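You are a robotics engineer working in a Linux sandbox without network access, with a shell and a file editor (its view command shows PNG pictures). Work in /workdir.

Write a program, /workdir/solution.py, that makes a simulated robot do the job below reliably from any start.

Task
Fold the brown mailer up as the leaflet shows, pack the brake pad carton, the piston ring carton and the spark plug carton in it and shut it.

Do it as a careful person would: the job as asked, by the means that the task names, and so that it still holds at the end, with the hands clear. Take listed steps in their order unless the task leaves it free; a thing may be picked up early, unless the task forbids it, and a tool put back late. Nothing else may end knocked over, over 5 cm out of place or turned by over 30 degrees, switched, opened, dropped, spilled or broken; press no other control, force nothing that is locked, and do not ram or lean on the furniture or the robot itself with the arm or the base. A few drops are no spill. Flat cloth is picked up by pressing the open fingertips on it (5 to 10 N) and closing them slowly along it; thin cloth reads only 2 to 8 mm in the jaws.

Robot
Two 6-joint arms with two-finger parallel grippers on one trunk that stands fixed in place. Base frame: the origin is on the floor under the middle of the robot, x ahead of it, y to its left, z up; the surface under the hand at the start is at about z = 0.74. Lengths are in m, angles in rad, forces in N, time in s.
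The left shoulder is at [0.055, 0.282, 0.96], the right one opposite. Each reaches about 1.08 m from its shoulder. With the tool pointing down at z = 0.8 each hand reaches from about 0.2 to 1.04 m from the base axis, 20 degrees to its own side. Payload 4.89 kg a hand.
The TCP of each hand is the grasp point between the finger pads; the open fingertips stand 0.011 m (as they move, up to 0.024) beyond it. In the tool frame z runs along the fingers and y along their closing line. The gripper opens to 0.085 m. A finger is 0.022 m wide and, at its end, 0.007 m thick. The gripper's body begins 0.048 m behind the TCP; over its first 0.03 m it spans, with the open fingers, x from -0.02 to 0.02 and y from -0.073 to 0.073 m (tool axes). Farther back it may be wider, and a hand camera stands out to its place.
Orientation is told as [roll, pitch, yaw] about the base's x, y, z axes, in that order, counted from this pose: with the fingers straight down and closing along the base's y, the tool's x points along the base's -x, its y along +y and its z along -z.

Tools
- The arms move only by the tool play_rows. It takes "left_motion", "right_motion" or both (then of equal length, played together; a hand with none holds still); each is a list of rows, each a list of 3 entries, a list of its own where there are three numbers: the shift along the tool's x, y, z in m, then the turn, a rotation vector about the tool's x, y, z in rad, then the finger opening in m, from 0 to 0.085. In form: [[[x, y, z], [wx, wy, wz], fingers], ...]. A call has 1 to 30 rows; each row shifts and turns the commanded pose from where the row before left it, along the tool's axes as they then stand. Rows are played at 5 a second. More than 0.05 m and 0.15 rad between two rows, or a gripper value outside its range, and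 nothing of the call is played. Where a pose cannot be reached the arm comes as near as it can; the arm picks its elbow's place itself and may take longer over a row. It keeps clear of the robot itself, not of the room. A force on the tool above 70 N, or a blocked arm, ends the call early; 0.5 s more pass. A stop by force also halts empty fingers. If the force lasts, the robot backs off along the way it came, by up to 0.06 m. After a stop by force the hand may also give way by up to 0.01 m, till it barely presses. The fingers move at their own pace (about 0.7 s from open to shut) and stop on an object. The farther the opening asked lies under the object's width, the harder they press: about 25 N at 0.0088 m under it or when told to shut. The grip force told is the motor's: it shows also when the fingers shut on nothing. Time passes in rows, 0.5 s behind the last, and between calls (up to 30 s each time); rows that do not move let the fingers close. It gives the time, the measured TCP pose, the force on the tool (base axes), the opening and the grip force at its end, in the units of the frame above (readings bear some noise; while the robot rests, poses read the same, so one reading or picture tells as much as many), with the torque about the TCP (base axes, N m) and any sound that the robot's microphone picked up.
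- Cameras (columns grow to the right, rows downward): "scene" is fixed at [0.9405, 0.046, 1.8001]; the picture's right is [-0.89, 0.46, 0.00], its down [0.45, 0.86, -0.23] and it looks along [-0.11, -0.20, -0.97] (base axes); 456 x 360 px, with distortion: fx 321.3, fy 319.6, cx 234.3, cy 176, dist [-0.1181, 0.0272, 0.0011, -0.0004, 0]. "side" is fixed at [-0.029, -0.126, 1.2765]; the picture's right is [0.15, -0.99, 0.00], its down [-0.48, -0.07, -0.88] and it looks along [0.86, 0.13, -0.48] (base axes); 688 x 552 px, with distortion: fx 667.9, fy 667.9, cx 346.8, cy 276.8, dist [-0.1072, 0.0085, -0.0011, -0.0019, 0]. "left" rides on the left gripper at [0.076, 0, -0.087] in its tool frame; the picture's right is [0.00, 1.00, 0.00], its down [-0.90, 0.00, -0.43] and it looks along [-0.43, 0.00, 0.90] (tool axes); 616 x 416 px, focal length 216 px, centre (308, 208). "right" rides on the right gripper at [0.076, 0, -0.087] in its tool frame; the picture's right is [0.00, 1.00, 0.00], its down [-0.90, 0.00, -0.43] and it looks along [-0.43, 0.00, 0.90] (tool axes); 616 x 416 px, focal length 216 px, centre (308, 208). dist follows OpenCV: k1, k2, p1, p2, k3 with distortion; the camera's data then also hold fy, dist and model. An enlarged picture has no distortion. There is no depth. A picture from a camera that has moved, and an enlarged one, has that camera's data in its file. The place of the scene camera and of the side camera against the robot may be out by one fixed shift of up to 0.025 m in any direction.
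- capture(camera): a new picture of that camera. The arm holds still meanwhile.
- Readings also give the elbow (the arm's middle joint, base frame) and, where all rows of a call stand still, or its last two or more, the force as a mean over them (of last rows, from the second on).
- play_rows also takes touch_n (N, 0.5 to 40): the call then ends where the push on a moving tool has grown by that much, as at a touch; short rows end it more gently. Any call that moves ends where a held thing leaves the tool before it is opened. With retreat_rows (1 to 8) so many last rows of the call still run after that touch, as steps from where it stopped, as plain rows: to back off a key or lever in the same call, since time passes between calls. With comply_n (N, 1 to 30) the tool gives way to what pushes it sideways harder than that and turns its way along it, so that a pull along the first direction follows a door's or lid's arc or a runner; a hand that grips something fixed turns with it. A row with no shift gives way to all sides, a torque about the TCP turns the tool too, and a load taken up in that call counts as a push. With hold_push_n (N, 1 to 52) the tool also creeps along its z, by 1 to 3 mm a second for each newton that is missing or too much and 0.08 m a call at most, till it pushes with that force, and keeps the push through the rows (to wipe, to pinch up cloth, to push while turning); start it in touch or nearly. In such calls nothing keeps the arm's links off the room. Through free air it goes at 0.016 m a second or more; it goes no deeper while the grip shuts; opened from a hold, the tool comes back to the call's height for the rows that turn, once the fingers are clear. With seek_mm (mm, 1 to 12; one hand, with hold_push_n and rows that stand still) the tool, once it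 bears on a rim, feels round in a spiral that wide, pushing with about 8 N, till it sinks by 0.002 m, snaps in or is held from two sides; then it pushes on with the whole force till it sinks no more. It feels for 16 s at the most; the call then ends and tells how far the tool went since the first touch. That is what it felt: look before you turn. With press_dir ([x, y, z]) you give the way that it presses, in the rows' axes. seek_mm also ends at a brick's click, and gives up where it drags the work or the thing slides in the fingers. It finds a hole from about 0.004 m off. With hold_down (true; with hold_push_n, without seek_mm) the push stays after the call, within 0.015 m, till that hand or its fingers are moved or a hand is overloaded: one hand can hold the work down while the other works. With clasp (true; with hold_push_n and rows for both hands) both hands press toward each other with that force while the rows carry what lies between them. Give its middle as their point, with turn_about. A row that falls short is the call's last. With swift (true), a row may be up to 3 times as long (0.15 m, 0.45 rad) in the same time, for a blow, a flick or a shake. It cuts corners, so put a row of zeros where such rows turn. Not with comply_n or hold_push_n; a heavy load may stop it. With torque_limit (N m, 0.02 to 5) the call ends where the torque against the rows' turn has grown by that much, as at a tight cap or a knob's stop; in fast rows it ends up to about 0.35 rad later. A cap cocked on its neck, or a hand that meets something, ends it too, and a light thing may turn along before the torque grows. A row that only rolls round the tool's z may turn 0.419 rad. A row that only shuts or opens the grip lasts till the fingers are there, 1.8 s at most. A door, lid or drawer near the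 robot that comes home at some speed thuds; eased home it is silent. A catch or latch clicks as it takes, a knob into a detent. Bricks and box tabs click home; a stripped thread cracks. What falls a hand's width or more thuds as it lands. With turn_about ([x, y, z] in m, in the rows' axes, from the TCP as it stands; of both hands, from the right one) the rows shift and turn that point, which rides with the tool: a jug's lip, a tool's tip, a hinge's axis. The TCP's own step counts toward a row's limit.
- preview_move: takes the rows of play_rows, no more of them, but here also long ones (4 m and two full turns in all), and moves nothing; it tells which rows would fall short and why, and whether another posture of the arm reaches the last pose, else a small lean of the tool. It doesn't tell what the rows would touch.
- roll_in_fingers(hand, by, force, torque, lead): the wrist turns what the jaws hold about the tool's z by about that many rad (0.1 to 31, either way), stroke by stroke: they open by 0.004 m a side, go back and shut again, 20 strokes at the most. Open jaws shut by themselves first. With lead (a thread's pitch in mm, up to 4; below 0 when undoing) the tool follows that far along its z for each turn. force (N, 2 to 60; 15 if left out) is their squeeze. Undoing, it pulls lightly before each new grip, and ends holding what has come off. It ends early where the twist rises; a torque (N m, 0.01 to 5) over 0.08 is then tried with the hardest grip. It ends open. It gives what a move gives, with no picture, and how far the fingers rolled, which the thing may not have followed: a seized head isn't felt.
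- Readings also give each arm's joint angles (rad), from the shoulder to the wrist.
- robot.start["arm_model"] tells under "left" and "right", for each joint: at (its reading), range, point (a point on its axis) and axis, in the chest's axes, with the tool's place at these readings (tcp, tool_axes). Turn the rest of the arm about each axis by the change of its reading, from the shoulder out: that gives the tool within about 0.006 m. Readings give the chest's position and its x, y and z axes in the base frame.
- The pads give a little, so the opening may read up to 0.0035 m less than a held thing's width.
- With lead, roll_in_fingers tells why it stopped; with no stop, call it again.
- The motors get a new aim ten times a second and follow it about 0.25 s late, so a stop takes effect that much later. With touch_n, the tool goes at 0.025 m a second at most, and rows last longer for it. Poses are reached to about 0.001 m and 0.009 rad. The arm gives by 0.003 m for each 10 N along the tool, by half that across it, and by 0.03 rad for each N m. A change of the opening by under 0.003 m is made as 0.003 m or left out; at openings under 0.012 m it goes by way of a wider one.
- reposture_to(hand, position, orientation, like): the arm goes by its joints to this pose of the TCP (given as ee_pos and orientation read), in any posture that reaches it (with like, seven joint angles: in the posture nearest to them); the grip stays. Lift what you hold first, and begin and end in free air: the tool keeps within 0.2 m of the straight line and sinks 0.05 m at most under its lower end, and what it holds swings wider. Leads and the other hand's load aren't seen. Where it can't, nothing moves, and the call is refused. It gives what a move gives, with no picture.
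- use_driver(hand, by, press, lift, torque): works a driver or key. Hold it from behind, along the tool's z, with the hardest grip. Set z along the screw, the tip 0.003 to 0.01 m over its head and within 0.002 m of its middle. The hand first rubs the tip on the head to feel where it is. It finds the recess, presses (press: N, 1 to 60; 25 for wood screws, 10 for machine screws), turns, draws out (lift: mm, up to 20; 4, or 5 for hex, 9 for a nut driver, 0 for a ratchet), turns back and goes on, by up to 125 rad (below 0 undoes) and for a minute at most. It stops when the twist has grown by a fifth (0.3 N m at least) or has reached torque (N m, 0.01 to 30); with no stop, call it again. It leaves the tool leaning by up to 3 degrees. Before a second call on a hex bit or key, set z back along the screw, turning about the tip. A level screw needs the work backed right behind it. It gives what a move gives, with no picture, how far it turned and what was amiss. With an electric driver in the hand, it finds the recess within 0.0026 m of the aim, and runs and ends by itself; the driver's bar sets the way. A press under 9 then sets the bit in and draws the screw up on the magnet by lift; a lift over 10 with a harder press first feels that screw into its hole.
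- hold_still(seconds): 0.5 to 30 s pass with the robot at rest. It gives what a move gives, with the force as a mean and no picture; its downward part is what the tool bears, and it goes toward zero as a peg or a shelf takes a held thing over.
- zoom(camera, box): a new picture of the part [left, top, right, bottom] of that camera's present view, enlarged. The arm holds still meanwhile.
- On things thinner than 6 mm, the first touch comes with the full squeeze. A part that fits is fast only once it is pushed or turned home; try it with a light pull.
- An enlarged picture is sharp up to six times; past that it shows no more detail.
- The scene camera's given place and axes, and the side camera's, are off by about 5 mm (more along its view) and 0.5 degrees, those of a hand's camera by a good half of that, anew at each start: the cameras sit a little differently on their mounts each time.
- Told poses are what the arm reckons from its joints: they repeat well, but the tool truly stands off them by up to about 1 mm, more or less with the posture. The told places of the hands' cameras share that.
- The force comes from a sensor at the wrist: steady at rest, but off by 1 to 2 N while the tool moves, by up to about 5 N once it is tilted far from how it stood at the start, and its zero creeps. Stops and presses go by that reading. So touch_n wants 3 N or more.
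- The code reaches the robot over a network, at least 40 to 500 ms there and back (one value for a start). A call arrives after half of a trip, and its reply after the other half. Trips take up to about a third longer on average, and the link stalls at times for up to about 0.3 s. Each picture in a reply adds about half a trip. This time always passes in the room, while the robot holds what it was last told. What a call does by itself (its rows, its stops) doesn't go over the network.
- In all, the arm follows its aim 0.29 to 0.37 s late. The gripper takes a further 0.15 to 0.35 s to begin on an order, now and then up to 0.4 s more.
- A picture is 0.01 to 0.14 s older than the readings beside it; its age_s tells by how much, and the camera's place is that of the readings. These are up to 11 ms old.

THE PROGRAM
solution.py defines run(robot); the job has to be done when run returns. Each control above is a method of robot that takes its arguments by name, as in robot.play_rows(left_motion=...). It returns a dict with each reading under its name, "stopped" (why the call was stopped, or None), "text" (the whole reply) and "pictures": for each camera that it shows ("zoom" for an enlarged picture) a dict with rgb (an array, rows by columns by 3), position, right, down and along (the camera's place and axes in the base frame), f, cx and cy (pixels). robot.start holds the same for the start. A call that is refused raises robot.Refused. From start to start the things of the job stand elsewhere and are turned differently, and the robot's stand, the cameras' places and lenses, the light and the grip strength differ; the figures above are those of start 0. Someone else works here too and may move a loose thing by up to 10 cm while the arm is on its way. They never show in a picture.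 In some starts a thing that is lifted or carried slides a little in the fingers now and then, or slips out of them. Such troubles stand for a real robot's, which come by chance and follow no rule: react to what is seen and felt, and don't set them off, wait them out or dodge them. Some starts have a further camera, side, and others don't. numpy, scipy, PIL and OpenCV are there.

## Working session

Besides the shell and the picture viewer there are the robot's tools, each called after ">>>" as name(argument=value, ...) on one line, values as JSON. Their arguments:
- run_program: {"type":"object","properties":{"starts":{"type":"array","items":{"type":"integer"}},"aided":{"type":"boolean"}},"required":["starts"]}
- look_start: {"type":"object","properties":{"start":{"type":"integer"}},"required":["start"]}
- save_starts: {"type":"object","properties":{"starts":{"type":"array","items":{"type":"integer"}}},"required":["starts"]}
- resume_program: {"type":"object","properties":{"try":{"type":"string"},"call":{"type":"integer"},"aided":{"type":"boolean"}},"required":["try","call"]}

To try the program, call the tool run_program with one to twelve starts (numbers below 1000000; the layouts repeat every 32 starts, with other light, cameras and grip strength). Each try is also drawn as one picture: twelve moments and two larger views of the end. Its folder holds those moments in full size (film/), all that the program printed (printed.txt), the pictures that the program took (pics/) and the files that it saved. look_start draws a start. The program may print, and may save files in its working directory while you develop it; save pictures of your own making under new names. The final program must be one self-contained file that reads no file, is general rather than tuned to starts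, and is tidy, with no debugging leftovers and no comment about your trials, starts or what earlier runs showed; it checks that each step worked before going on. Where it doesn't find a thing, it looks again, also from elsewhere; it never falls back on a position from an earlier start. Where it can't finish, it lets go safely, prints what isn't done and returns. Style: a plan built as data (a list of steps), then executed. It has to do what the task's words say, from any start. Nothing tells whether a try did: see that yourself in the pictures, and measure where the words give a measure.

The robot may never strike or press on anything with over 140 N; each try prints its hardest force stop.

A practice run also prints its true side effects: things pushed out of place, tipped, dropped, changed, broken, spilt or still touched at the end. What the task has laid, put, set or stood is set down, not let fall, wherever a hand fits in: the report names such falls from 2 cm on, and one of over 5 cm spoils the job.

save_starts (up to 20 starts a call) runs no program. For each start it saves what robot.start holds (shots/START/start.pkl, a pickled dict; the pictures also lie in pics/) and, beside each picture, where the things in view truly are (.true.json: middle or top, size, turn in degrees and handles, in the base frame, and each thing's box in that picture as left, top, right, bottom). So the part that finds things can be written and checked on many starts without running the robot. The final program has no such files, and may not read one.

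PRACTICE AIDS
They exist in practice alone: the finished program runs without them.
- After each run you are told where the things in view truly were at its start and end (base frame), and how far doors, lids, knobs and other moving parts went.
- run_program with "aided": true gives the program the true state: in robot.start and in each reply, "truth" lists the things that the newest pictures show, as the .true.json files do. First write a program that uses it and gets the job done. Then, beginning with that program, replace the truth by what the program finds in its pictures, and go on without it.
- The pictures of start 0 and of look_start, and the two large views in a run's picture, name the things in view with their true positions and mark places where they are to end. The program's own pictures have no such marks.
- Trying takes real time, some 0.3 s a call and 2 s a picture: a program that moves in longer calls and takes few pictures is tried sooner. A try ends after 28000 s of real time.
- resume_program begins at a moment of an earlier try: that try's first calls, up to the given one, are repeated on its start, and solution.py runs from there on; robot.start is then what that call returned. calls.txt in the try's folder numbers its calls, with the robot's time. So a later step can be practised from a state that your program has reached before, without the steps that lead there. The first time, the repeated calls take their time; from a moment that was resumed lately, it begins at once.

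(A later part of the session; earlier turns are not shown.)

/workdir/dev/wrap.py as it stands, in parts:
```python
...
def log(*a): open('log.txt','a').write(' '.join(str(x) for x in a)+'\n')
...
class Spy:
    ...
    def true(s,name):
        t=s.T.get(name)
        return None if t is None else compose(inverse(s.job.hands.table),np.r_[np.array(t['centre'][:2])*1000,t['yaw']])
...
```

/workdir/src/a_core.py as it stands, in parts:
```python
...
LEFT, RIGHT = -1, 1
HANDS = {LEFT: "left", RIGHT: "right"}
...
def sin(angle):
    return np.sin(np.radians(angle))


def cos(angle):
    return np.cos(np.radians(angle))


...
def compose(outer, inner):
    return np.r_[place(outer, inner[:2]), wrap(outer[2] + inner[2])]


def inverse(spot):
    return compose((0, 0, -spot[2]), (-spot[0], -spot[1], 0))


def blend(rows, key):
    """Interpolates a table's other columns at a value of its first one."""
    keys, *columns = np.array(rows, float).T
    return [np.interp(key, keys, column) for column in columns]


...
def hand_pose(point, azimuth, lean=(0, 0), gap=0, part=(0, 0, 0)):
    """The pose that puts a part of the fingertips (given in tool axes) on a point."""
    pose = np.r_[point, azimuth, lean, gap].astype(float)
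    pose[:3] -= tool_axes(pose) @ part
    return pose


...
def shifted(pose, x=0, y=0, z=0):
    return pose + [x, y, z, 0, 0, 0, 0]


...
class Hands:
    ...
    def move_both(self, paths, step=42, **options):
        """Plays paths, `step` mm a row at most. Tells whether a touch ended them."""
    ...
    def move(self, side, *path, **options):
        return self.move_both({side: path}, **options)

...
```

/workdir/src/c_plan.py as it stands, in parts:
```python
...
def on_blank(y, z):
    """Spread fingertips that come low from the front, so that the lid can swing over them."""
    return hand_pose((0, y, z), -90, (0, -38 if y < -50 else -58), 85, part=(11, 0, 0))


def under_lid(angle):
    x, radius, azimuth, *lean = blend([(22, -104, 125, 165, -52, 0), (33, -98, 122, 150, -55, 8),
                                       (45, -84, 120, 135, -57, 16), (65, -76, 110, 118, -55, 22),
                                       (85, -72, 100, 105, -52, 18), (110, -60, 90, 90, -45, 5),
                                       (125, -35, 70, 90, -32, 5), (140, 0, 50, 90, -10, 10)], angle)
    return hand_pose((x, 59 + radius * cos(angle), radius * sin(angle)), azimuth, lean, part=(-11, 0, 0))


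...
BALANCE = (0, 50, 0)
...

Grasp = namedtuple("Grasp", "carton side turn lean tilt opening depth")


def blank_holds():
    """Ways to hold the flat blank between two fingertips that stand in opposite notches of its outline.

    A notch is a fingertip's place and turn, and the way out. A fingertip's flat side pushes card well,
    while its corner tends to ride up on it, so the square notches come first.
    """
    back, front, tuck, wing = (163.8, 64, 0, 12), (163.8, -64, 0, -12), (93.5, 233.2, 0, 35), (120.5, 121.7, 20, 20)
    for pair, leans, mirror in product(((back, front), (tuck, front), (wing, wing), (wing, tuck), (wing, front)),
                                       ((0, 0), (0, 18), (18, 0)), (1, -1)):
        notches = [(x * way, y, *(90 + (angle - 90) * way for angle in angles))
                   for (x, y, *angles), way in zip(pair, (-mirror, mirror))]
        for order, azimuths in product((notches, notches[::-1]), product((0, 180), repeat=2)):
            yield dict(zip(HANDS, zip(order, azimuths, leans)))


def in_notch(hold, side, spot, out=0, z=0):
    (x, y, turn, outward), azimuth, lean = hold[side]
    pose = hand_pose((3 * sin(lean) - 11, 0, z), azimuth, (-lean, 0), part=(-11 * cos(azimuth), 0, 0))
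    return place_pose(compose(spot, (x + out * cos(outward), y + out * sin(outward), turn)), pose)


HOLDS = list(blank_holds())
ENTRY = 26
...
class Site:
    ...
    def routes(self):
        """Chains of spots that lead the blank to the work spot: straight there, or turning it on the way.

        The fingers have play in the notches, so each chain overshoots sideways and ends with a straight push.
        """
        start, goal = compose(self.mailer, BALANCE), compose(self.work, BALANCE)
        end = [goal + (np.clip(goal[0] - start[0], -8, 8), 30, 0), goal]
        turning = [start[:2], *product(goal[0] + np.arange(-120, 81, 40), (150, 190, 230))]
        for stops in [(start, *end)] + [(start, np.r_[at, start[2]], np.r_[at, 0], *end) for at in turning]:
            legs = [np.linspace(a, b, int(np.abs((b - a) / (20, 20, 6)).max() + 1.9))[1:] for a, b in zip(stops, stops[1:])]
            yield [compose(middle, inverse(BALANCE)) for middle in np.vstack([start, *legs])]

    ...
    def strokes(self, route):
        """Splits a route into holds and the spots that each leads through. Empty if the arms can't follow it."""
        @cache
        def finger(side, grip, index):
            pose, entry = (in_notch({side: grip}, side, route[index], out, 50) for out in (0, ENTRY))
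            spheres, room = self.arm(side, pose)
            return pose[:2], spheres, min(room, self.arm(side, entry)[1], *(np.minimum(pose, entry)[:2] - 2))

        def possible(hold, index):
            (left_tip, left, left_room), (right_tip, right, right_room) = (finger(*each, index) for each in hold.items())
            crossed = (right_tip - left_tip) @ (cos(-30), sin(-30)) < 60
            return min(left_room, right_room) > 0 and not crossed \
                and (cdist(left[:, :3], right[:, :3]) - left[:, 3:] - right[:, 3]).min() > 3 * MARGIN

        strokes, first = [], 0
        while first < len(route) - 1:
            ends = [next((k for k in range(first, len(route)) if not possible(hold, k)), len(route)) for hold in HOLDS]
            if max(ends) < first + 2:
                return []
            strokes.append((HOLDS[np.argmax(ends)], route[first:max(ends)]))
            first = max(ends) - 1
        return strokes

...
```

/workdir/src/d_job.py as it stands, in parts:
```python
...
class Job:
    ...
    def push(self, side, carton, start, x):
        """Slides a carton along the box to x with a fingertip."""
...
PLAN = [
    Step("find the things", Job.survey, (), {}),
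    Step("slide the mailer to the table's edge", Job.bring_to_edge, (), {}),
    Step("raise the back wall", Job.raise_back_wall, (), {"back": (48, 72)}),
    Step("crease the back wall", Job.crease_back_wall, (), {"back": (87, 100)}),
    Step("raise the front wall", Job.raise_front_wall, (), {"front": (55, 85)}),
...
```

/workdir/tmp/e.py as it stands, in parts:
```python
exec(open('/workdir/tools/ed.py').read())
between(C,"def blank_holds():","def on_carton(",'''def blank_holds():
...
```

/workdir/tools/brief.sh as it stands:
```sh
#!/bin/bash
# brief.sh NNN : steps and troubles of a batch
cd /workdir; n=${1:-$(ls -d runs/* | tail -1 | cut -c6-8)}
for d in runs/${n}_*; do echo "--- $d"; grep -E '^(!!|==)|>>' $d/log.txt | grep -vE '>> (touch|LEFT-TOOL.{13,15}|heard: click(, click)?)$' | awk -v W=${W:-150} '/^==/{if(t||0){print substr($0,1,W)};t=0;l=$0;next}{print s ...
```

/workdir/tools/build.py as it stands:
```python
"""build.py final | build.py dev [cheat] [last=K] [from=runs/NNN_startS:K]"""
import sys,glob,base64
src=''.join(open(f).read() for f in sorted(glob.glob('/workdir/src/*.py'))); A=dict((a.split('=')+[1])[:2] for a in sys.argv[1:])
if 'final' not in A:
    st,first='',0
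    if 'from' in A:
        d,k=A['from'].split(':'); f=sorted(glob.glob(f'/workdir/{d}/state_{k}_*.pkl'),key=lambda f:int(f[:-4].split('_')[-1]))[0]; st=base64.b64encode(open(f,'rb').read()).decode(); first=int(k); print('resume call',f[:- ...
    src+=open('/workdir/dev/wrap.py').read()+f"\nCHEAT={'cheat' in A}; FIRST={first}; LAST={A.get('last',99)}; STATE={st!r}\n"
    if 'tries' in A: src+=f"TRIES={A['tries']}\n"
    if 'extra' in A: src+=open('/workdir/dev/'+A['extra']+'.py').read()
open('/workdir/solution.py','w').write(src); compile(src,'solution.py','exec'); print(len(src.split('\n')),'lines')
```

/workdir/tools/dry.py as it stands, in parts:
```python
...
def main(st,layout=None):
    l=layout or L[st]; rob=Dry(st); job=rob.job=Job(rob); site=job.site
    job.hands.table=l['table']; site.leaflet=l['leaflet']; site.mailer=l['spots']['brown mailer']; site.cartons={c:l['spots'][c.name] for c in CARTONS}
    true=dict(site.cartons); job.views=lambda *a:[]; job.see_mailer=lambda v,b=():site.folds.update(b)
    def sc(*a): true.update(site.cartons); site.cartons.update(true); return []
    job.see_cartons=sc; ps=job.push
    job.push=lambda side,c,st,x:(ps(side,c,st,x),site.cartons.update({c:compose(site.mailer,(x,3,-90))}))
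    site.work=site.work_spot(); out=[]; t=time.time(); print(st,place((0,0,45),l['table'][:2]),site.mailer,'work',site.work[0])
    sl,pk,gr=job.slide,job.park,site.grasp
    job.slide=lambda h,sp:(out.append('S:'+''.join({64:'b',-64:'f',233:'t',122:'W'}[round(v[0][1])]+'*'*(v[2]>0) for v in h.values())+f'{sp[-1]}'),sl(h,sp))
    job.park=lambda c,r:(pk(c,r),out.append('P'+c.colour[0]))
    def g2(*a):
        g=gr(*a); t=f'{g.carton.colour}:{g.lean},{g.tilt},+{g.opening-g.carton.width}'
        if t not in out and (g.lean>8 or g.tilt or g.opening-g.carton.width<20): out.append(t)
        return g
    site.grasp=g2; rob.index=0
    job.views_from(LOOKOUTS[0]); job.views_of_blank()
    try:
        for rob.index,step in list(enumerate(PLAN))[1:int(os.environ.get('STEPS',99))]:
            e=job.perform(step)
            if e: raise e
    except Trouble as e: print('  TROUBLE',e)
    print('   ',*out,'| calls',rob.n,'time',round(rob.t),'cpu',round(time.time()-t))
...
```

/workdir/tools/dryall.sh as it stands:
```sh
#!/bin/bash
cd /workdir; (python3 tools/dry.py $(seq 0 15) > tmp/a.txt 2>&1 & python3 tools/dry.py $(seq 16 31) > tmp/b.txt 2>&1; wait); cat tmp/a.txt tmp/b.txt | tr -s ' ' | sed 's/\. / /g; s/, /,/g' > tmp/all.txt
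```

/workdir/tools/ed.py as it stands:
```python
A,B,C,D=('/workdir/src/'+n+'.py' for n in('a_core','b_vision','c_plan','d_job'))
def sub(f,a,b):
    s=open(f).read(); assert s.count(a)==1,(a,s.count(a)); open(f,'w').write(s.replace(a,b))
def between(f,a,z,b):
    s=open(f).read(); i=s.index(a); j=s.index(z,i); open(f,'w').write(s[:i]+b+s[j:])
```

```bash
cd /workdir
cat > dev/x21.py <<'EOF'
def trial(self):
    hands=self.hands; s=self.robot
    for az,x,lean in ((180,-107,52),(180,-111,52),(180,-104,52),(165,-108,52),(180,-100,52),(180,-92,52),(195,-107,52),(180,-104,56),(180,-96,56)):
        self.site.mailer=hands.frame=s.true('brown mailer'); overhang=-self.site.mailer[1]-28
        log('TRIAL',az,x,lean,self.site.mailer)
        P=hand_pose((x,59+125*cos(22),125*sin(22)),az,(-lean,0),part=(-11,0,0))
        hands.move_both({LEFT:[shifted(P,x=-55,z=30),shifted(P,x=-50)],RIGHT:[on_blank(overhang,50),on_blank(overhang,6)]})
        hands.move(RIGHT,on_blank(overhang,-11),None,step=3)
        hands.move(LEFT,P,step=15)
        hands.move(RIGHT,on_blank(overhang,-1),step=2)
        hands.move(RIGHT,on_blank(overhang,8),*[None]*10)
        hands.move(RIGHT,on_blank(overhang,-11),None,step=3)
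        hands.move(LEFT,shifted(P,x=-50),step=15)
        hands.move(RIGHT,on_blank(overhang,8),step=2)
PLAN[2]=PLAN[2]._replace(action=trial,folds={})
EOF
python3 tools/build.py dev from=runs/064_start55:2 last=2 tries=1 extra=x21
```

```text
resume call 73
1685 lines
```

>>> resume_program(try="064_start55", call=73, aided=true)

```text
start 55: the program ran to its end; ended at 284 s after 75 calls; force stops 0; side effects: none; picture: runs/065_start55/film.png
truly, at the start (base frame, m): brown mailer middle [0.818, -0.208, 0.741], turned -10.0 degrees; brake pad carton middle [0.595, 0.133, 0.751], turned -74.0 degrees; brown mailer inside top [0.818, -0.204, 0.743], turned -10.0 degrees; piston ring carton middle [0.734, 0.152, 0.749], turned -159.0 degrees; spark plug carton middle [0.974, -0.409, 0.752], turned 27.0 degrees; brown mailer left front ear middle [0.685, -0.271, 0.741], turned to -0.0 degrees (shut 90.0, open 0.0); brown mailer left inner wall middle [0.636, -0.177, 0.741], turned to 0.0 degrees (shut 90.0, open 0.0); brown mailer left wall top middle [0.665, -0.182, 0.741], turned to 0.0 degrees (shut 90.0, open 0.0); brown mailer left lid wing middle [0.741, -0.022, 0.741], turned to 0.0 degrees (shut 90.0, open 0.0); brown mailer left outer wall middle [0.695, -0.187, 0.741], turned to -0.0 degrees (shut 90.0, open 0.0); brown mailer left back ear middle [0.713, -0.105, 0.741], turned to 0.0 degrees (shut 90.0, open 0.0); brown mailer front wall middle [0.804, -0.292, 0.741], turned to 0.0 degrees (shut 90.0, open 0.0); brown mailer tuck flap middle [0.859, 0.038, 0.741], turned to -0.0 degrees (shut 90.0, open 0.0); brown mailer lid middle [0.846, -0.041, 0.741], turned to -0.0 degrees (shut 90.0, open 0.0)
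truly, at the end (base frame, m): brown mailer middle [0.6, -0.136, 0.742], turned -53.0 degrees; brake pad carton middle [0.753, 0.283, 0.751], turned 45.0 degrees; brown mailer inside top [0.603, -0.133, 0.743], turned -53.0 degrees; piston ring carton middle [0.858, 0.21, 0.749], turned -46.0 degrees; spark plug carton middle [0.974, -0.409, 0.752], turned 27.0 degrees; brown mailer right back ear middle [0.74, -0.182, 0.742], turned to 0.0 degrees (shut 90.0, open 0.0); brown mailer left outer wall middle [0.525, -0.036, 0.742], turned to 0.0 degrees (shut 90.0, open 0.0); brown mailer left back ear middle [0.595, 0.011, 0.742], turned to 0.0 degrees (shut 90.0, open 0.0); brown mailer right outer wall middle [0.675, -0.236, 0.742], turned to 0.1 degrees (shut 90.0, open 0.0); brown mailer left wall top middle [0.507, -0.012, 0.742], turned to 0.0 degrees (shut 90.0, open 0.0); brown mailer back wall middle [0.668, -0.084, 0.742], turned to -0.7 degrees (shut 90.0, open 0.0); brown mailer right wall top middle [0.693, -0.26, 0.742], turned to 0.3 degrees (shut 90.0, open 0.0); brown mailer left inner wall middle [0.489, 0.011, 0.742], turned to 0.0 degrees (shut 90.0, open 0.0); brown mailer right lid wing middle [0.801, -0.118, 0.742], turned to 0.0 degrees (shut 90.0, open 0.0); brown mailer right inner wall middle [0.711, -0.283, 0.742], turned to -0.0 degrees (shut 90.0, open 0.0); brown mailer lid middle [0.735, -0.034, 0.742], turned to 0.0 degrees (shut 90.0, open 0.0)
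truly, parts that move: brown mailer left front ear turns from 90 (shut) to 0 (open) degrees: -0 at the start, -0 to 0.1 on the way, 0 at the end; brown mailer left inner wall turns from 90 (shut) to 0 (open) degrees: 0 at the start, 0 to 0.1 on the way, 0 at the end; brown mailer left wall top turns from 90 (shut) to 0 (open) degrees: 0 at the start, 0 to 0 on the way, 0 at the end; brown mailer left lid wing turns from 90 (shut) to 0 (open) degrees: 0 at the start, 0 to 1.4 on the way, 1.3 at the end; brown mailer left outer wall turns from 90 (shut) to 0 (open) degrees: -0 at the start, -0 to -0 on the way, 0 at the end; brown mailer left back ear turns from 90 (shut) to 0 (open) degrees: 0 at the start, 0 to 0.1 on the way, 0 at the end; brown mailer front wall turns from 90 (shut) to 0 (open) degrees: 0 at the start, -3.1 to 0 on the way, -1.4 at the end; brown mailer tuck flap turns from 90 (shut) to 0 (open) degrees: -0 at the start, -0 to -0 on the way, -0 at the end
The mailer is folded, packed and shut.
```

```bash
cd /workdir && d=$(ls -d runs/* | tail -1); awk '/TRIAL/{printf "\n%s :", $0; next} /trial/{split($0,a,"|"); printf "%s;", a[2]}' $d/log.txt | cut -c1-260
```

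```text
TRIAL 180 -107 52 [239.5  75.6   2.1] : ; F=-3 @-0,-8,0z33 tilt24; ; @1,-5,0z22 tilt14; RFE=3 @1,-6,0z22 tilt12; @1,-11,0z30 tilt23; ; @1,-4,0;
TRIAL 180 -111 52 [240.9  71.4   2.1] : ; @-0,-7,0z29 tilt22; ; @-0,-4,1z20 tilt13; ; @0,-9,0z27 tilt22; ; @1,-4,0;
TRIAL 180 -104 52 [241.6  67.8   2.1] : ; @-0,-6,0z26 tilt20; ; @2,-8,0z20 tilt13; ; @2,-10,-1z22 tilt19; ; @3,-6,-1;
TRIAL 165 -108 52 [244.5  62.2   1.1] : ; @-0,-4,0z21 tilt18; ; @1,-4,0z18 tilt14; ; @2,-5,0z20 tilt17; ; @2,-2,0;
TRIAL 180 -100 52 [246.6  60.1   1.1] : ; @-0,-3,0z20 tilt17; ; ; ; ; ; @1,-1,0;
TRIAL 180 -92 52 [247.3  59.4   1.1] : ; @-1,-2,0z17 tilt15; @3,-3,-2z19 tilt17; @7,-4,-2z18 tilt16; @15,-16,-5z12 tilt13; RFE=1 @16,-18,-5z15 tilt18; ; @16,-15,-5;
TRIAL 195 -107 52 [263.6  44.5  -3.9] : ; @0,-3,0z15 tilt17; ; @6,-14,-3z9 tilt14; ; @7,-17,-3z11 tilt18; ; @7,-14,-3;
TRIAL 180 -104 56 [269.3  30.4  -6.9] : ; @0,-3,0z11 tilt17; ; ; ; ; ; @0,-1,0 tilt1;
TRIAL 180 -96 56 [269.3  29.   -6.9] : ; @0,-1,0z10 tilt16; @0,-3,0z10 tilt18; ; ; ; @1,-3,-1z9 tilt15; @1,-2,-1 tilt1;
```

```bash
cd /workdir && python3 - <<'EOF'
exec(open('tools/ed.py').read())
between(C,"    x, radius, azimuth, *lean = blend([(22, -104","    return hand_pose((x, 59 + radius",'''    x, radius, azimuth, *lean = blend([(22, -110, 125, 180, -52, 0), (33, -102, 122, 160, -55, 8),
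                                       (45, -96, 118, 140, -57, 16), (65, -85, 105, 120, -55, 22),
                                       (85, -72, 100, 105, -52, 18), (110, -60, 90, 90, -45, 5),
                                       (125, -35, 70, 90, -32, 5), (140, 0, 50, 90, -10, 10)], angle)
''')
between(C,"def blank_holds():","def in_notch",'''def blank_holds(*pairs):
    """Ways to set two fingertips in notches on opposite sides of the flat blank."""
    for pair, leans, mirror in product(pairs, ((0, 0), (0, 18), (18, 0)), (1, -1)):
        notches = [(x * way, y, *(90 + (angle - 90) * way for angle in angles))
                   for (x, y, *angles), way in zip(map(NOTCHES.get, pair), (-mirror, mirror))]
        for order, azimuths in product((notches, notches[::-1]), product((0, 180), repeat=2)):
            yield dict(zip(HANDS, zip(order, azimuths, leans)))


''')
sub(C,'''Grasp = namedtuple("Grasp"''','''# Notches in the blank's outline: a fingertip's place and turn in each, and the way out.
# A fingertip's flat side pushes card well, while its corner tends to ride up on it, as in a wing's notch.
NOTCHES = {"back": (163.8, 63, 0, 12), "front": (163.8, -63, 0, -12),
           "tuck": (93.5, 233.2, 0, 35), "wing": (120.5, 121.7, 20, 20)}

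Grasp = namedtuple("Grasp"''')
sub(C,"HOLDS = list(blank_holds())",'''PUSHES = list(blank_holds(("back", "back")))
HOLDS = [*PUSHES, *blank_holds(("back", "front"), ("tuck", "front"), ("wing", "wing"), ("wing", "tuck"), ("wing", "front"))]''')
between(C,'''        """Chains of spots that lead''',"            legs = ",'''        """Chains of spots that lead the blank to the work spot: straight, from behind it, or turning on the way."""
        start, goal = compose(self.mailer, BALANCE), compose(self.work, BALANCE)
        end = [goal + (0, 30, 0), goal]
        turning = [start[:2], *product(goal[0] + np.arange(-120, 81, 40), (150, 190, 230))]
        for stops in [(start, goal), (start, *end)] + [(start, np.r_[at, start[2]], np.r_[at, 0], *end) for at in turning]:
''')
between(C,"        strokes, first = [], 0","            if max(ends)",'''        def leads(hold, index):
            """A push only works toward the blank's front. Other holds have play, so a route ends with a push."""
            if hold not in PUSHES:
                return index < len(route) - 2
            x, y, yaw = compose(inverse(route[index - 1]), route[index])
            return y + abs(x) / 5 + 2 * abs(yaw) < 0.5

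        strokes, first = [], 0
        while first < len(route) - 1:
            ends = [next((k for k in range(first, len(route)) if not (possible(hold, k) and (k == first or leads(hold, k)))),
                         len(route)) for hold in HOLDS]
''')
sub('/workdir/tools/dry.py',"{64:'b',-64:'f'","{63:'b',-63:'f'")
EOF
STEPS=4 tools/dryall.sh; grep -v "stand_by.*check.*mailer 2" tmp/all.txt | cut -c1-170 | sed 's/| calls.*cpu/cpu/' | awk '/^[0-9]/{printf "\n%s",$1; next}{printf "%s",$0}'
```

```text
0 Pr Pb S:fb[325 103 0.] S:bb[325 73 0.] cpu 4
1 Pr Pb S:bf[350 103 0.] S:bb[350 73 0.] cpu 4
2 Pr Pb S:tW[364 159 52.] S:bf[325 103 0.] S:bb[325 73 0.] cpu 6
3 Pr Pb S:bf[275 103 0.] S:bb[275 73 0.] cpu 5
4 Py S:bb[430 73 0.] cpu 3
5 Pr Py S:bf[336 109 6.] S:bb[325 73 0.] cpu 4
6 Pr Pb S:ft*[340 192 -93.] S:fW[350 103 0.] S:bb[350 73 0.] cpu 7
7 Pr Pb Py S:bb[300 73 0.] cpu 4
8 Pr Pb S:bb*[275 73 0.] cpu 3
9 Pr Pb Py S:bf[369 111 7.] S:bb[325 73 0.] cpu 4
10 Pb S:bb[450 73 0.] cpu 3
11 Pb Py S:bb[450 73 0.] cpu 3
12 Pr Pb S:bb[325 73 0.] cpu 3
13 Pr Pb S:bf[344 112 0.] S:bb[310 73 0.] cpu 4
14 Pr Pb S:bf[325 103 0.] S:bb[325 73 0.] cpu 4
15 Pr Pb S:bf[355 108 5.] S:bb[325 73 0.] cpu 4
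16 Pr Pb S:bf[377 100 6.] S:bb[340 73 0.] cpu 4
17 Pr Pb S:bb[325 73 0.] cpu 3
18 Pr Pb Py S:bb[325 73 0.] cpu 4
19 Pr S:bb[395 73 0.] cpu 3
20 Pr Pb S:fb[350 103 0.] S:bb[350 73 0.] cpu 5
21 Pr Pb S:ft*[290 195 -96.] S:ft*[300 103 0.] S:bb[300 73 0.] cpu 7
22 #16 t35 slide:1185<<lambda>:61 fixed 13 mailer 3 #17 t37 slide:1190<<lambda>:61 fixed 13 mailer 2 carton 36 Pb S:bb[420 73 0.] cpu 3
23 Pr Pb S:bf*[275 103 0.] S:bb[275 73 0.] cpu 4
24 #25 t57 slide:1185<<lambda>:61 fixed 8 mailer 3 #26 t59 slide:1190<<lambda>:61 fixed 8 mailer 2 Pr S:tW[400 159 52.] S:bf[400 103 0.] S:bb[400 73 0.] cpu 6
25 Pr Pb S:fb[300 103 0.] S:bb[300 73 0.] cpu 4
26 Pr Pb Py S:bb[350 73 0.] cpu 4
27 Pr S:ft*[263 216 -81.] S:fb[300 103 0.] S:bb[300 73 0.] cpu 6
28 Pr Pb S:tW[383 138 47.] S:bf[325 103 0.] S:bb[325 73 0.] cpu 7
29 Pr Pb S:bb[350 73 0.] cpu 3
30 Pr Pb S:bb*[285 73 0.] cpu 4
31 Pr Pb S:bb[420 73 0.] cpu 3
```

```bash
cd /workdir && python3 tools/build.py dev last=3 tries=2
```

```text
1675 lines
```

>>> run_program(starts=[37,55,39,38], aided=true)

```text
start 37: the program ran to its end; ended at 191 s after 93 calls; force stops 0; side effects: none; picture: runs/066_start37/film.png
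truly, at the start (base frame, m): brown mailer middle [0.751, 0.013, 0.741], turned -20.0 degrees; brake pad carton middle [0.46, 0.119, 0.751], turned 93.0 degrees; brown mailer inside top [0.752, 0.017, 0.743], turned -20.0 degrees; piston ring carton middle [0.601, 0.266, 0.749], turned 61.0 degrees; spark plug carton middle [0.884, -0.31, 0.752], turned 70.0 degrees; brown mailer left lid wing middle [0.711, 0.21, 0.741], turned to 0.0 degrees (shut 90.0, open 0.0); brown mailer tuck flap middle [0.838, 0.247, 0.741], turned to -0.0 degrees (shut 90.0, open 0.0); brown mailer left back ear middle [0.667, 0.134, 0.741], turned to 0.0 degrees (shut 90.0, open 0.0); brown mailer lid middle [0.81, 0.172, 0.741], turned to -0.0 degrees (shut 90.0, open 0.0); brown mailer back wall middle [0.781, 0.093, 0.741], turned to -0.0 degrees (shut 90.0, open 0.0); brown mailer left inner wall middle [0.578, 0.077, 0.741], turned to 0.0 degrees (shut 90.0, open 0.0); brown mailer left wall top middle [0.606, 0.067, 0.741], turned to 0.0 degrees (shut 90.0, open 0.0); brown mailer left outer wall middle [0.634, 0.056, 0.741], turned to -0.0 degrees (shut 90.0, open 0.0); brown mailer left front ear middle [0.608, -0.024, 0.741], turned to -0.0 degrees (shut 90.0, open 0.0); brown mailer right lid wing middle [0.91, 0.136, 0.741], turned to 0.0 degrees (shut 90.0, open 0.0); brown mailer front wall middle [0.721, -0.067, 0.741], turned to 0.0 degrees (shut 90.0, open 0.0)
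truly, at the end (base frame, m): brown mailer middle [0.599, -0.077, 0.742], turned -46.0 degrees; brake pad carton middle [0.484, 0.195, 0.751], turned -135.0 degrees; brown mailer inside top [0.602, -0.074, 0.743], turned -46.0 degrees; piston ring carton middle [0.601, 0.266, 0.749], turned 61.0 degrees; spark plug carton middle [0.926, -0.355, 0.752], turned 45.0 degrees; brown mailer right inner wall middle [0.727, -0.209, 0.742], turned to 0.0 degrees (shut 90.0, open 0.0); brown mailer left inner wall middle [0.471, 0.056, 0.742], turned to -0.0 degrees (shut 90.0, open 0.0); brown mailer right wall top middle [0.707, -0.188, 0.742], turned to 0.0 degrees (shut 90.0, open 0.0); brown mailer left wall top middle [0.492, 0.035, 0.742], turned to 0.0 degrees (shut 90.0, open 0.0); brown mailer right back ear middle [0.744, -0.105, 0.744], turned to 0.0 degrees (shut 90.0, open 0.0); brown mailer left back ear middle [0.576, 0.069, 0.744], turned to 0.0 degrees (shut 90.0, open 0.0); brown mailer right outer wall middle [0.686, -0.167, 0.742], turned to 0.3 degrees (shut 90.0, open 0.0); brown mailer left outer wall middle [0.512, 0.013, 0.742], turned to 0.1 degrees (shut 90.0, open 0.0); brown mailer left lid wing middle [0.65, 0.114, 0.764], turned to 38.9 degrees (shut 90.0, open 0.0); brown mailer right lid wing middle [0.796, -0.035, 0.752], turned to 0.0 degrees (shut 90.0, open 0.0); brown mailer left front ear middle [0.455, -0.048, 0.742], turned to 0.1 degrees (shut 90.0, open 0.0)
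truly, parts that move: brown mailer left lid wing turns from 90 (shut) to 0 (open) degrees: 0 at the start, 0 to 43.1 on the way, 38.9 at the end; brown mailer tuck flap turns from 90 (shut) to 0 (open) degrees: -0 at the start, -0 to -0 on the way, -0 at the end; brown mailer left back ear turns from 90 (shut) to 0 (open) degrees: 0 at the start, 0 to 0 on the way, 0 at the end; brown mailer lid turns from 90 (shut) to 0 (open) degrees: -0 at the start, -1.8 to 8 on the way, -0.9 at the end; brown mailer back wall turns from 90 (shut) to 0 (open) degrees: -0 at the start, -0.2 to 14.6 on the way, 5.9 at the end; brown mailer left inner wall turns from 90 (shut) to 0 (open) degrees: 0 at the start, 0 to 0 on the way, -0 at the end; brown mailer left wall top turns from 90 (shut) to 0 (open) degrees: 0 at the start, 0 to 0 on the way, 0 at the end; brown mailer left outer wall turns from 90 (shut) to 0 (open) degrees: -0 at the start, -0 to 0.1 on the way, 0.1 at the end
Stopped: the back panel does not stand as it should.
Not done: raise the back wall; crease the back wall; raise the front wall; fold in the right ears; fold in the left ears; roll the left wall over and lock it; roll the right wall over and lock it; pack the piston ring carton; pack the brake pad carton; pack the spark plug carton; fold the lid's right wing; fold the lid's left wing; fold the tuck flap; shut the lid.

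start 55: the program ran to its end; ended at 185 s after 94 calls; force stops 0; side effects: none; picture: runs/066_start55/film.png
truly, at the start (base frame, m): brown mailer middle [0.818, -0.208, 0.741], turned -10.0 degrees; brake pad carton middle [0.595, 0.133, 0.751], turned -74.0 degrees; brown mailer inside top [0.818, -0.204, 0.743], turned -10.0 degrees; piston ring carton middle [0.734, 0.152, 0.749], turned -159.0 degrees; spark plug carton middle [0.974, -0.409, 0.752], turned 27.0 degrees; brown mailer left front ear middle [0.685, -0.271, 0.741], turned to -0.0 degrees (shut 90.0, open 0.0); brown mailer left inner wall middle [0.636, -0.177, 0.741], turned to 0.0 degrees (shut 90.0, open 0.0); brown mailer left wall top middle [0.665, -0.182, 0.741], turned to 0.0 degrees (shut 90.0, open 0.0); brown mailer left lid wing middle [0.741, -0.022, 0.741], turned to 0.0 degrees (shut 90.0, open 0.0); brown mailer left outer wall middle [0.695, -0.187, 0.741], turned to -0.0 degrees (shut 90.0, open 0.0); brown mailer left back ear middle [0.713, -0.105, 0.741], turned to 0.0 degrees (shut 90.0, open 0.0); brown mailer front wall middle [0.804, -0.292, 0.741], turned to 0.0 degrees (shut 90.0, open 0.0); brown mailer tuck flap middle [0.859, 0.038, 0.741], turned to -0.0 degrees (shut 90.0, open 0.0); brown mailer lid middle [0.846, -0.041, 0.741], turned to -0.0 degrees (shut 90.0, open 0.0)
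truly, at the end (base frame, m): brown mailer middle [0.611, -0.089, 0.742], turned -46.0 degrees; brake pad carton middle [0.753, 0.282, 0.751], turned 44.0 degrees; brown mailer inside top [0.614, -0.086, 0.743], turned -46.0 degrees; piston ring carton middle [0.859, 0.211, 0.749], turned -46.0 degrees; spark plug carton middle [0.974, -0.409, 0.752], turned 27.0 degrees; brown mailer right inner wall middle [0.738, -0.222, 0.742], turned to -0.0 degrees (shut 90.0, open 0.0); brown mailer left inner wall middle [0.484, 0.044, 0.742], turned to 0.0 degrees (shut 90.0, open 0.0); brown mailer right wall top middle [0.718, -0.201, 0.742], turned to 0.4 degrees (shut 90.0, open 0.0); brown mailer left wall top middle [0.504, 0.023, 0.742], turned to 0.0 degrees (shut 90.0, open 0.0); brown mailer right back ear middle [0.755, -0.118, 0.744], turned to 0.0 degrees (shut 90.0, open 0.0); brown mailer left back ear middle [0.588, 0.056, 0.744], turned to 0.0 degrees (shut 90.0, open 0.0); brown mailer right outer wall middle [0.697, -0.18, 0.742], turned to 0.1 degrees (shut 90.0, open 0.0); brown mailer left outer wall middle [0.525, 0.001, 0.742], turned to 0.0 degrees (shut 90.0, open 0.0); brown mailer left lid wing middle [0.663, 0.101, 0.765], turned to 39.3 degrees (shut 90.0, open 0.0); brown mailer right lid wing middle [0.808, -0.048, 0.753], turned to 0.0 degrees (shut 90.0, open 0.0); brown mailer right front ear middle [0.634, -0.235, 0.742], turned to 1.2 degrees (shut 90.0, open 0.0)
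truly, parts that move: brown mailer left front ear turns from 90 (shut) to 0 (open) degrees: -0 at the start, -0 to 0.1 on the way, 0.1 at the end; brown mailer left inner wall turns from 90 (shut) to 0 (open) degrees: 0 at the start, 0 to 0 on the way, 0 at the end; brown mailer left wall top turns from 90 (shut) to 0 (open) degrees: 0 at the start, 0 to 0 on the way, 0 at the end; brown mailer left lid wing turns from 90 (shut) to 0 (open) degrees: 0 at the start, 0 to 42.9 on the way, 39.3 at the end; brown mailer left outer wall turns from 90 (shut) to 0 (open) degrees: -0 at the start, -0 to 0.1 on the way, 0 at the end; brown mailer left back ear turns from 90 (shut) to 0 (open) degrees: 0 at the start, 0 to 0 on the way, 0 at the end; brown mailer front wall turns from 90 (shut) to 0 (open) degrees: 0 at the start, -2.8 to 1.9 on the way, -0.1 at the end; brown mailer tuck flap turns from 90 (shut) to 0 (open) degrees: -0 at the start, -0 to -0 on the way, -0 at the end
Stopped: the back panel does not stand as it should.
Not done: raise the back wall; crease the back wall; raise the front wall; fold in the right ears; fold in the left ears; roll the left wall over and lock it; roll the right wall over and lock it; pack the piston ring carton; pack the brake pad carton; pack the spark plug carton; fold the lid's right wing; fold the lid's left wing; fold the tuck flap; shut the lid.

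start 39: the program ran to its end; ended at 182 s after 94 calls; force stops 0; side effects: none; picture: runs/066_start39/film.png
truly, at the start (base frame, m): brown mailer middle [0.699, -0.082, 0.741], turned -72.0 degrees; brake pad carton middle [0.614, 0.165, 0.751], turned 52.0 degrees; brown mailer inside top [0.702, -0.081, 0.743], turned -72.0 degrees; piston ring carton middle [0.495, 0.078, 0.749], turned 75.0 degrees; spark plug carton middle [0.94, -0.378, 0.752], turned -3.0 degrees; brown mailer right inner wall middle [0.757, -0.257, 0.741], turned to 0.0 degrees (shut 90.0, open 0.0); brown mailer right front ear middle [0.657, -0.224, 0.741], turned to -0.0 degrees (shut 90.0, open 0.0); brown mailer right wall top middle [0.748, -0.229, 0.741], turned to 0.0 degrees (shut 90.0, open 0.0); brown mailer right outer wall middle [0.738, -0.201, 0.741], turned to -0.0 degrees (shut 90.0, open 0.0); brown mailer left inner wall middle [0.64, 0.092, 0.741], turned to 0.0 degrees (shut 90.0, open 0.0); brown mailer left wall top middle [0.65, 0.065, 0.741], turned to 0.0 degrees (shut 90.0, open 0.0); brown mailer left front ear middle [0.58, 0.006, 0.741], turned to -0.0 degrees (shut 90.0, open 0.0); brown mailer left outer wall middle [0.659, 0.036, 0.741], turned to -0.0 degrees (shut 90.0, open 0.0); brown mailer right back ear middle [0.817, -0.17, 0.741], turned to 0.0 degrees (shut 90.0, open 0.0); brown mailer front wall middle [0.618, -0.109, 0.741], turned to 0.0 degrees (shut 90.0, open 0.0); brown mailer left back ear middle [0.74, 0.059, 0.741], turned to 0.0 degrees (shut 90.0, open 0.0)
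truly, at the end (base frame, m): brown mailer middle [0.618, -0.169, 0.742], turned -46.0 degrees; brake pad carton middle [0.644, 0.211, 0.751], turned -135.0 degrees; brown mailer inside top [0.621, -0.166, 0.743], turned -46.0 degrees; piston ring carton middle [0.769, 0.195, 0.749], turned 136.0 degrees; spark plug carton middle [0.962, -0.391, 0.752], turned 45.0 degrees; brown mailer left inner wall middle [0.49, -0.036, 0.742], turned to 0.0 degrees (shut 90.0, open 0.0); brown mailer right inner wall middle [0.745, -0.302, 0.742], turned to 0.0 degrees (shut 90.0, open 0.0); brown mailer left wall top middle [0.511, -0.057, 0.742], turned to 0.1 degrees (shut 90.0, open 0.0); brown mailer right wall top middle [0.725, -0.281, 0.742], turned to 0.0 degrees (shut 90.0, open 0.0); brown mailer right back ear middle [0.762, -0.198, 0.744], turned to 0.0 degrees (shut 90.0, open 0.0); brown mailer left back ear middle [0.595, -0.024, 0.744], turned to 0.0 degrees (shut 90.0, open 0.0); brown mailer left outer wall middle [0.531, -0.079, 0.742], turned to 0.1 degrees (shut 90.0, open 0.0); brown mailer right outer wall middle [0.704, -0.259, 0.742], turned to 0.3 degrees (shut 90.0, open 0.0); brown mailer left lid wing middle [0.67, 0.022, 0.764], turned to 38.2 degrees (shut 90.0, open 0.0); brown mailer right lid wing middle [0.815, -0.128, 0.752], turned to 0.0 degrees (shut 90.0, open 0.0); brown mailer left front ear middle [0.473, -0.14, 0.742], turned to 0.1 degrees (shut 90.0, open 0.0)
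truly, parts that move: brown mailer right inner wall turns from 90 (shut) to 0 (open) degrees: 0 at the start, 0 to 0 on the way, 0 at the end; brown mailer right front ear turns from 90 (shut) to 0 (open) degrees: -0 at the start, -0 to 1.6 on the way, 1.2 at the end; brown mailer right wall top turns from 90 (shut) to 0 (open) degrees: 0 at the start, 0 to 0 on the way, 0 at the end; brown mailer right outer wall turns from 90 (shut) to 0 (open) degrees: -0 at the start, -0 to 0.3 on the way, 0.3 at the end; brown mailer left inner wall turns from 90 (shut) to 0 (open) degrees: 0 at the start, 0 to 0 on the way, 0 at the end; brown mailer left wall top turns from 90 (shut) to 0 (open) degrees: 0 at the start, 0 to 0.1 on the way, 0.1 at the end; brown mailer left front ear turns from 90 (shut) to 0 (open) degrees: -0 at the start, -0 to 0.1 on the way, 0.1 at the end; brown mailer left outer wall turns from 90 (shut) to 0 (open) degrees: -0 at the start, -0.1 to 0.1 on the way, 0.1 at the end
Stopped: the back panel does not stand as it should.
Not done: raise the back wall; crease the back wall; raise the front wall; fold in the right ears; fold in the left ears; roll the left wall over and lock it; roll the right wall over and lock it; pack the piston ring carton; pack the brake pad carton; pack the spark plug carton; fold the lid's right wing; fold the lid's left wing; fold the tuck flap; shut the lid.

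start 38: the program ran to its end; ended at 220 s after 106 calls; force stops 0; side effects: none; picture: runs/066_start38/film.png
truly, at the start (base frame, m): brown mailer middle [0.726, -0.133, 0.741], turned 170.0 degrees; brake pad carton middle [0.756, 0.178, 0.751], turned 97.0 degrees; brown mailer inside top [0.725, -0.137, 0.743], turned 170.0 degrees; piston ring carton middle [0.557, 0.032, 0.749], turned 37.0 degrees; spark plug carton middle [0.936, -0.385, 0.752], turned -56.0 degrees; brown mailer right lid wing middle [0.592, -0.284, 0.741], turned to 0.0 degrees (shut 90.0, open 0.0); brown mailer right back ear middle [0.592, -0.196, 0.741], turned to 0.0 degrees (shut 90.0, open 0.0); brown mailer right wall top middle [0.573, -0.107, 0.741], turned to 0.0 degrees (shut 90.0, open 0.0); brown mailer right inner wall middle [0.544, -0.102, 0.741], turned to 0.0 degrees (shut 90.0, open 0.0); brown mailer right outer wall middle [0.602, -0.112, 0.741], turned to -0.0 degrees (shut 90.0, open 0.0); brown mailer lid middle [0.697, -0.3, 0.741], turned to -0.0 degrees (shut 90.0, open 0.0); brown mailer back wall middle [0.711, -0.217, 0.741], turned to -0.0 degrees (shut 90.0, open 0.0); brown mailer right front ear middle [0.621, -0.03, 0.741], turned to -0.0 degrees (shut 90.0, open 0.0); brown mailer tuck flap middle [0.684, -0.379, 0.741], turned to -0.0 degrees (shut 90.0, open 0.0); brown mailer front wall middle [0.74, -0.049, 0.741], turned to 0.0 degrees (shut 90.0, open 0.0); brown mailer left lid wing middle [0.802, -0.319, 0.741], turned to 0.0 degrees (shut 90.0, open 0.0)
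truly, at the end (base frame, m): brown mailer middle [0.618, -0.167, 0.742], turned -46.0 degrees; brake pad carton middle [0.752, 0.21, 0.751], turned 45.0 degrees; brown mailer inside top [0.621, -0.165, 0.743], turned -46.0 degrees; piston ring carton middle [0.522, 0.121, 0.749], turned 135.0 degrees; spark plug carton middle [0.936, -0.385, 0.752], turned -56.0 degrees; brown mailer left inner wall middle [0.491, -0.034, 0.742], turned to 0.0 degrees (shut 90.0, open 0.0); brown mailer right inner wall middle [0.745, -0.301, 0.742], turned to 0.0 degrees (shut 90.0, open 0.0); brown mailer right wall top middle [0.725, -0.279, 0.742], turned to 0.1 degrees (shut 90.0, open 0.0); brown mailer left wall top middle [0.511, -0.055, 0.742], turned to 0.0 degrees (shut 90.0, open 0.0); brown mailer right back ear middle [0.762, -0.197, 0.744], turned to 0.0 degrees (shut 90.0, open 0.0); brown mailer left back ear middle [0.596, -0.022, 0.744], turned to 0.0 degrees (shut 90.0, open 0.0); brown mailer right outer wall middle [0.704, -0.258, 0.742], turned to 0.4 degrees (shut 90.0, open 0.0); brown mailer left outer wall middle [0.532, -0.077, 0.742], turned to 0.1 degrees (shut 90.0, open 0.0); brown mailer left lid wing middle [0.67, 0.024, 0.764], turned to 38.7 degrees (shut 90.0, open 0.0); brown mailer right lid wing middle [0.815, -0.127, 0.752], turned to 0.1 degrees (shut 90.0, open 0.0); brown mailer left front ear middle [0.474, -0.138, 0.742], turned to 0.1 degrees (shut 90.0, open 0.0)
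truly, parts that move: brown mailer right lid wing turns from 90 (shut) to 0 (open) degrees: 0 at the start, 0 to 0.1 on the way, 0.1 at the end; brown mailer right back ear turns from 90 (shut) to 0 (open) degrees: 0 at the start, 0 to 0 on the way, 0 at the end; brown mailer right wall top turns from 90 (shut) to 0 (open) degrees: 0 at the start, 0 to 0.1 on the way, 0.1 at the end; brown mailer right inner wall turns from 90 (shut) to 0 (open) degrees: 0 at the start, 0 to 0 on the way, 0 at the end; brown mailer right outer wall turns from 90 (shut) to 0 (open) degrees: -0 at the start, -0 to 0.4 on the way, 0.4 at the end; brown mailer lid turns from 90 (shut) to 0 (open) degrees: -0 at the start, -1.9 to 8.2 on the way, -0.9 at the end; brown mailer back wall turns from 90 (shut) to 0 (open) degrees: -0 at the start, -0.3 to 14.8 on the way, 5.9 at the end; brown mailer right front ear turns from 90 (shut) to 0 (open) degrees: -0 at the start, -0 to 1.7 on the way, 1.2 at the end
Stopped: the back panel does not stand as it should.
Not done: raise the back wall; crease the back wall; raise the front wall; fold in the right ears; fold in the left ears; roll the left wall over and lock it; roll the right wall over and lock it; pack the piston ring carton; pack the brake pad carton; pack the spark plug carton; fold the lid's right wing; fold the lid's left wing; fold the tuck flap; shut the lid.
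```

```bash
cd /workdir && tools/brief.sh; for d in runs/066_*; do echo "--- $d"; grep -E "slide.*@" $d/log.txt | grep -v "^==" | sed -e 's/ g[0-9.]*//g' | cut -c1-120| head -8;  awk '/^== *1 /{p=1;next} p' $d/log.txt | grep -E "raise_back|crease_back|hold_down" | awk '{split($0,a,"|"); printf "%s;", a[2]}' | cut -c1-600; done
```

```text
--- runs/066_start37
!! Trouble the back panel does not stand as it should
!! Trouble the back panel does not stand as it should
== 2 raise the back wall #60-91 t186 B=6 LW=39 @0,0,0
== 2 raise the back wall #60-91 t186 B=6 LW=39 @0,0,0
--- runs/066_start38
!! Trouble the back panel does not stand as it should
!! Trouble the back panel does not stand as it should
== 2 raise the back wall #73-104 t216 B=6 LW=39 @-0,1,0
== 2 raise the back wall #73-104 t216 B=6 LW=39 @-0,1,0
--- runs/066_start39
!! Trouble the back panel does not stand as it should
!! Trouble the back panel does not stand as it should
== 2 raise the back wall #61-92 t178 B=6 LW=38 @-0,1,0
== 2 raise the back wall #61-92 t178 B=6 LW=38 @-0,1,0
--- runs/066_start55
!! Trouble the back panel does not stand as it should
!! Trouble the back panel does not stand as it should
== 2 raise the back wall #61-92 t180 B=6 LW=39 @-0,0,0
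== 2 raise the back wall #61-92 t180 B=6 LW=39 @-0,0,0
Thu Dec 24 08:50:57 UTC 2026
--- runs/066_start37
#41 slide L 166,156,-0.3 F-2,1,-0 R 504,62,-0.2 F2,-1,-0 | @-84,-98,-17
#53 slide L 162,136,0.0 F-0,0,-1 R 488,136,0.2 F0,-0,-0 | @-14,-40,-7
 ; F=-3 @1,-5,0z26 tilt19; ; @1,-4,0z20 tilt13; F=2 B=8 Lid=4 LW=9 @1,-3,0z10 tilt7; B=15 Lid=8 LW=22 @2,-2,0; B=6 LW=39; ; ; Lid=-2; F=-3 @0,-8,1z31 tilt25; ; @-0,-1,1z7 tilt4; B=10 @1,-1,-0 tilt1; F=-0 Lid=0 LW=43 @1,-1,-0; B=6 LW=39; ; ;
--- runs/066_start38
#41 slide L 260,40,-0.2 F-1,-0,0 R 584,262,2.2 F2,-1,3 | @36,-55,49
#53 slide L 170,178,-0.2 F1,1,0 R 554,253,3.3 F0,-0,-1 | @64,0,58
#54 slide L 187,40,-0.1 F-0,0,0 R 444,336,3.3 F0,0,-1 | @86,16,96
#66 slide L 186,135,-0.7 F0,1,1 R 513,136,-0.4 F0,0,0 | @-1,-30,1
 ; F=-3 @0,-5,0z27 tilt20; ; @0,-2,0z21 tilt13; F=2 B=9 Lid=5 LW=10 @2,-2,-1z9 tilt6; B=15 Lid=8 LW=22 @2,-2,-1; B=6 LW=39; ; ; Lid=-2; F=-3 @-0,-4,-0z28 tilt22; ; @-0,1,-0z6 tilt4; B=8; F=-0 B=12 Lid=0 LW=44 @0,0,-0; B=6 LW=39; ; ;
--- runs/066_start39
#54 slide L 136,135,-0.4 F2,-1,-0 R 464,135,-0.4 F0,1,-1 | @52,-99,27
 ; F=-3 @0,-6,0z28 tilt21; ; @0,-3,0z20 tilt13; F=2 B=9 Lid=4 LW=10 @1,-3,-1z9 tilt6; B=15 Lid=8 LW=21 @2,-2,-1; B=5 Lid=-2 LW=38; ; ; ; F=-3 @-0,-7,-0z30 tilt25; ; @-0,-0,-0z7 tilt5; B=9 @1,-0,-0z4 tilt2; F=-0 Lid=0 LW=43 @1,-0,-0; B=6 LW=38; ; ;
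--- runs/066_start55
#41 slide L 101,157,-0.5 F1,0,-0 R 437,56,4.6 F2,2,5 | @-180,96,-32
#42 slide L 77,167,-0.3 F1,0,-0 R 404,41,4.6 F2,2,4 | @-205,111,-36
#43 slide L 72,168,55.0 F1,1,-1 R 409,39,58.3 F0,1,-1 | @-203,109,-36
#54 slide L 76,136,-0.4 F1,0,-0 R 403,135,-0.7 F-1,1,-0 | @-3,-29,1
 ; F=-3 @-1,-10,0z34 tilt26; ; @0,-5,0z20 tilt14; F=2 B=10 Lid=5 LW=11 @1,-5,-1z8 tilt5; B=15 Lid=8 LW=21 @2,-4,-1; B=6 LW=39; Lid=-2; ; ; F=-3 @-1,-8,0z31 tilt24; ; @-1,-1,0z7 tilt5; B=10 @1,-1,0z4 tilt2; F=-0 B=13 Lid=1 LW=43 @1,-1,0; B=6 LW=39; ; ;
```

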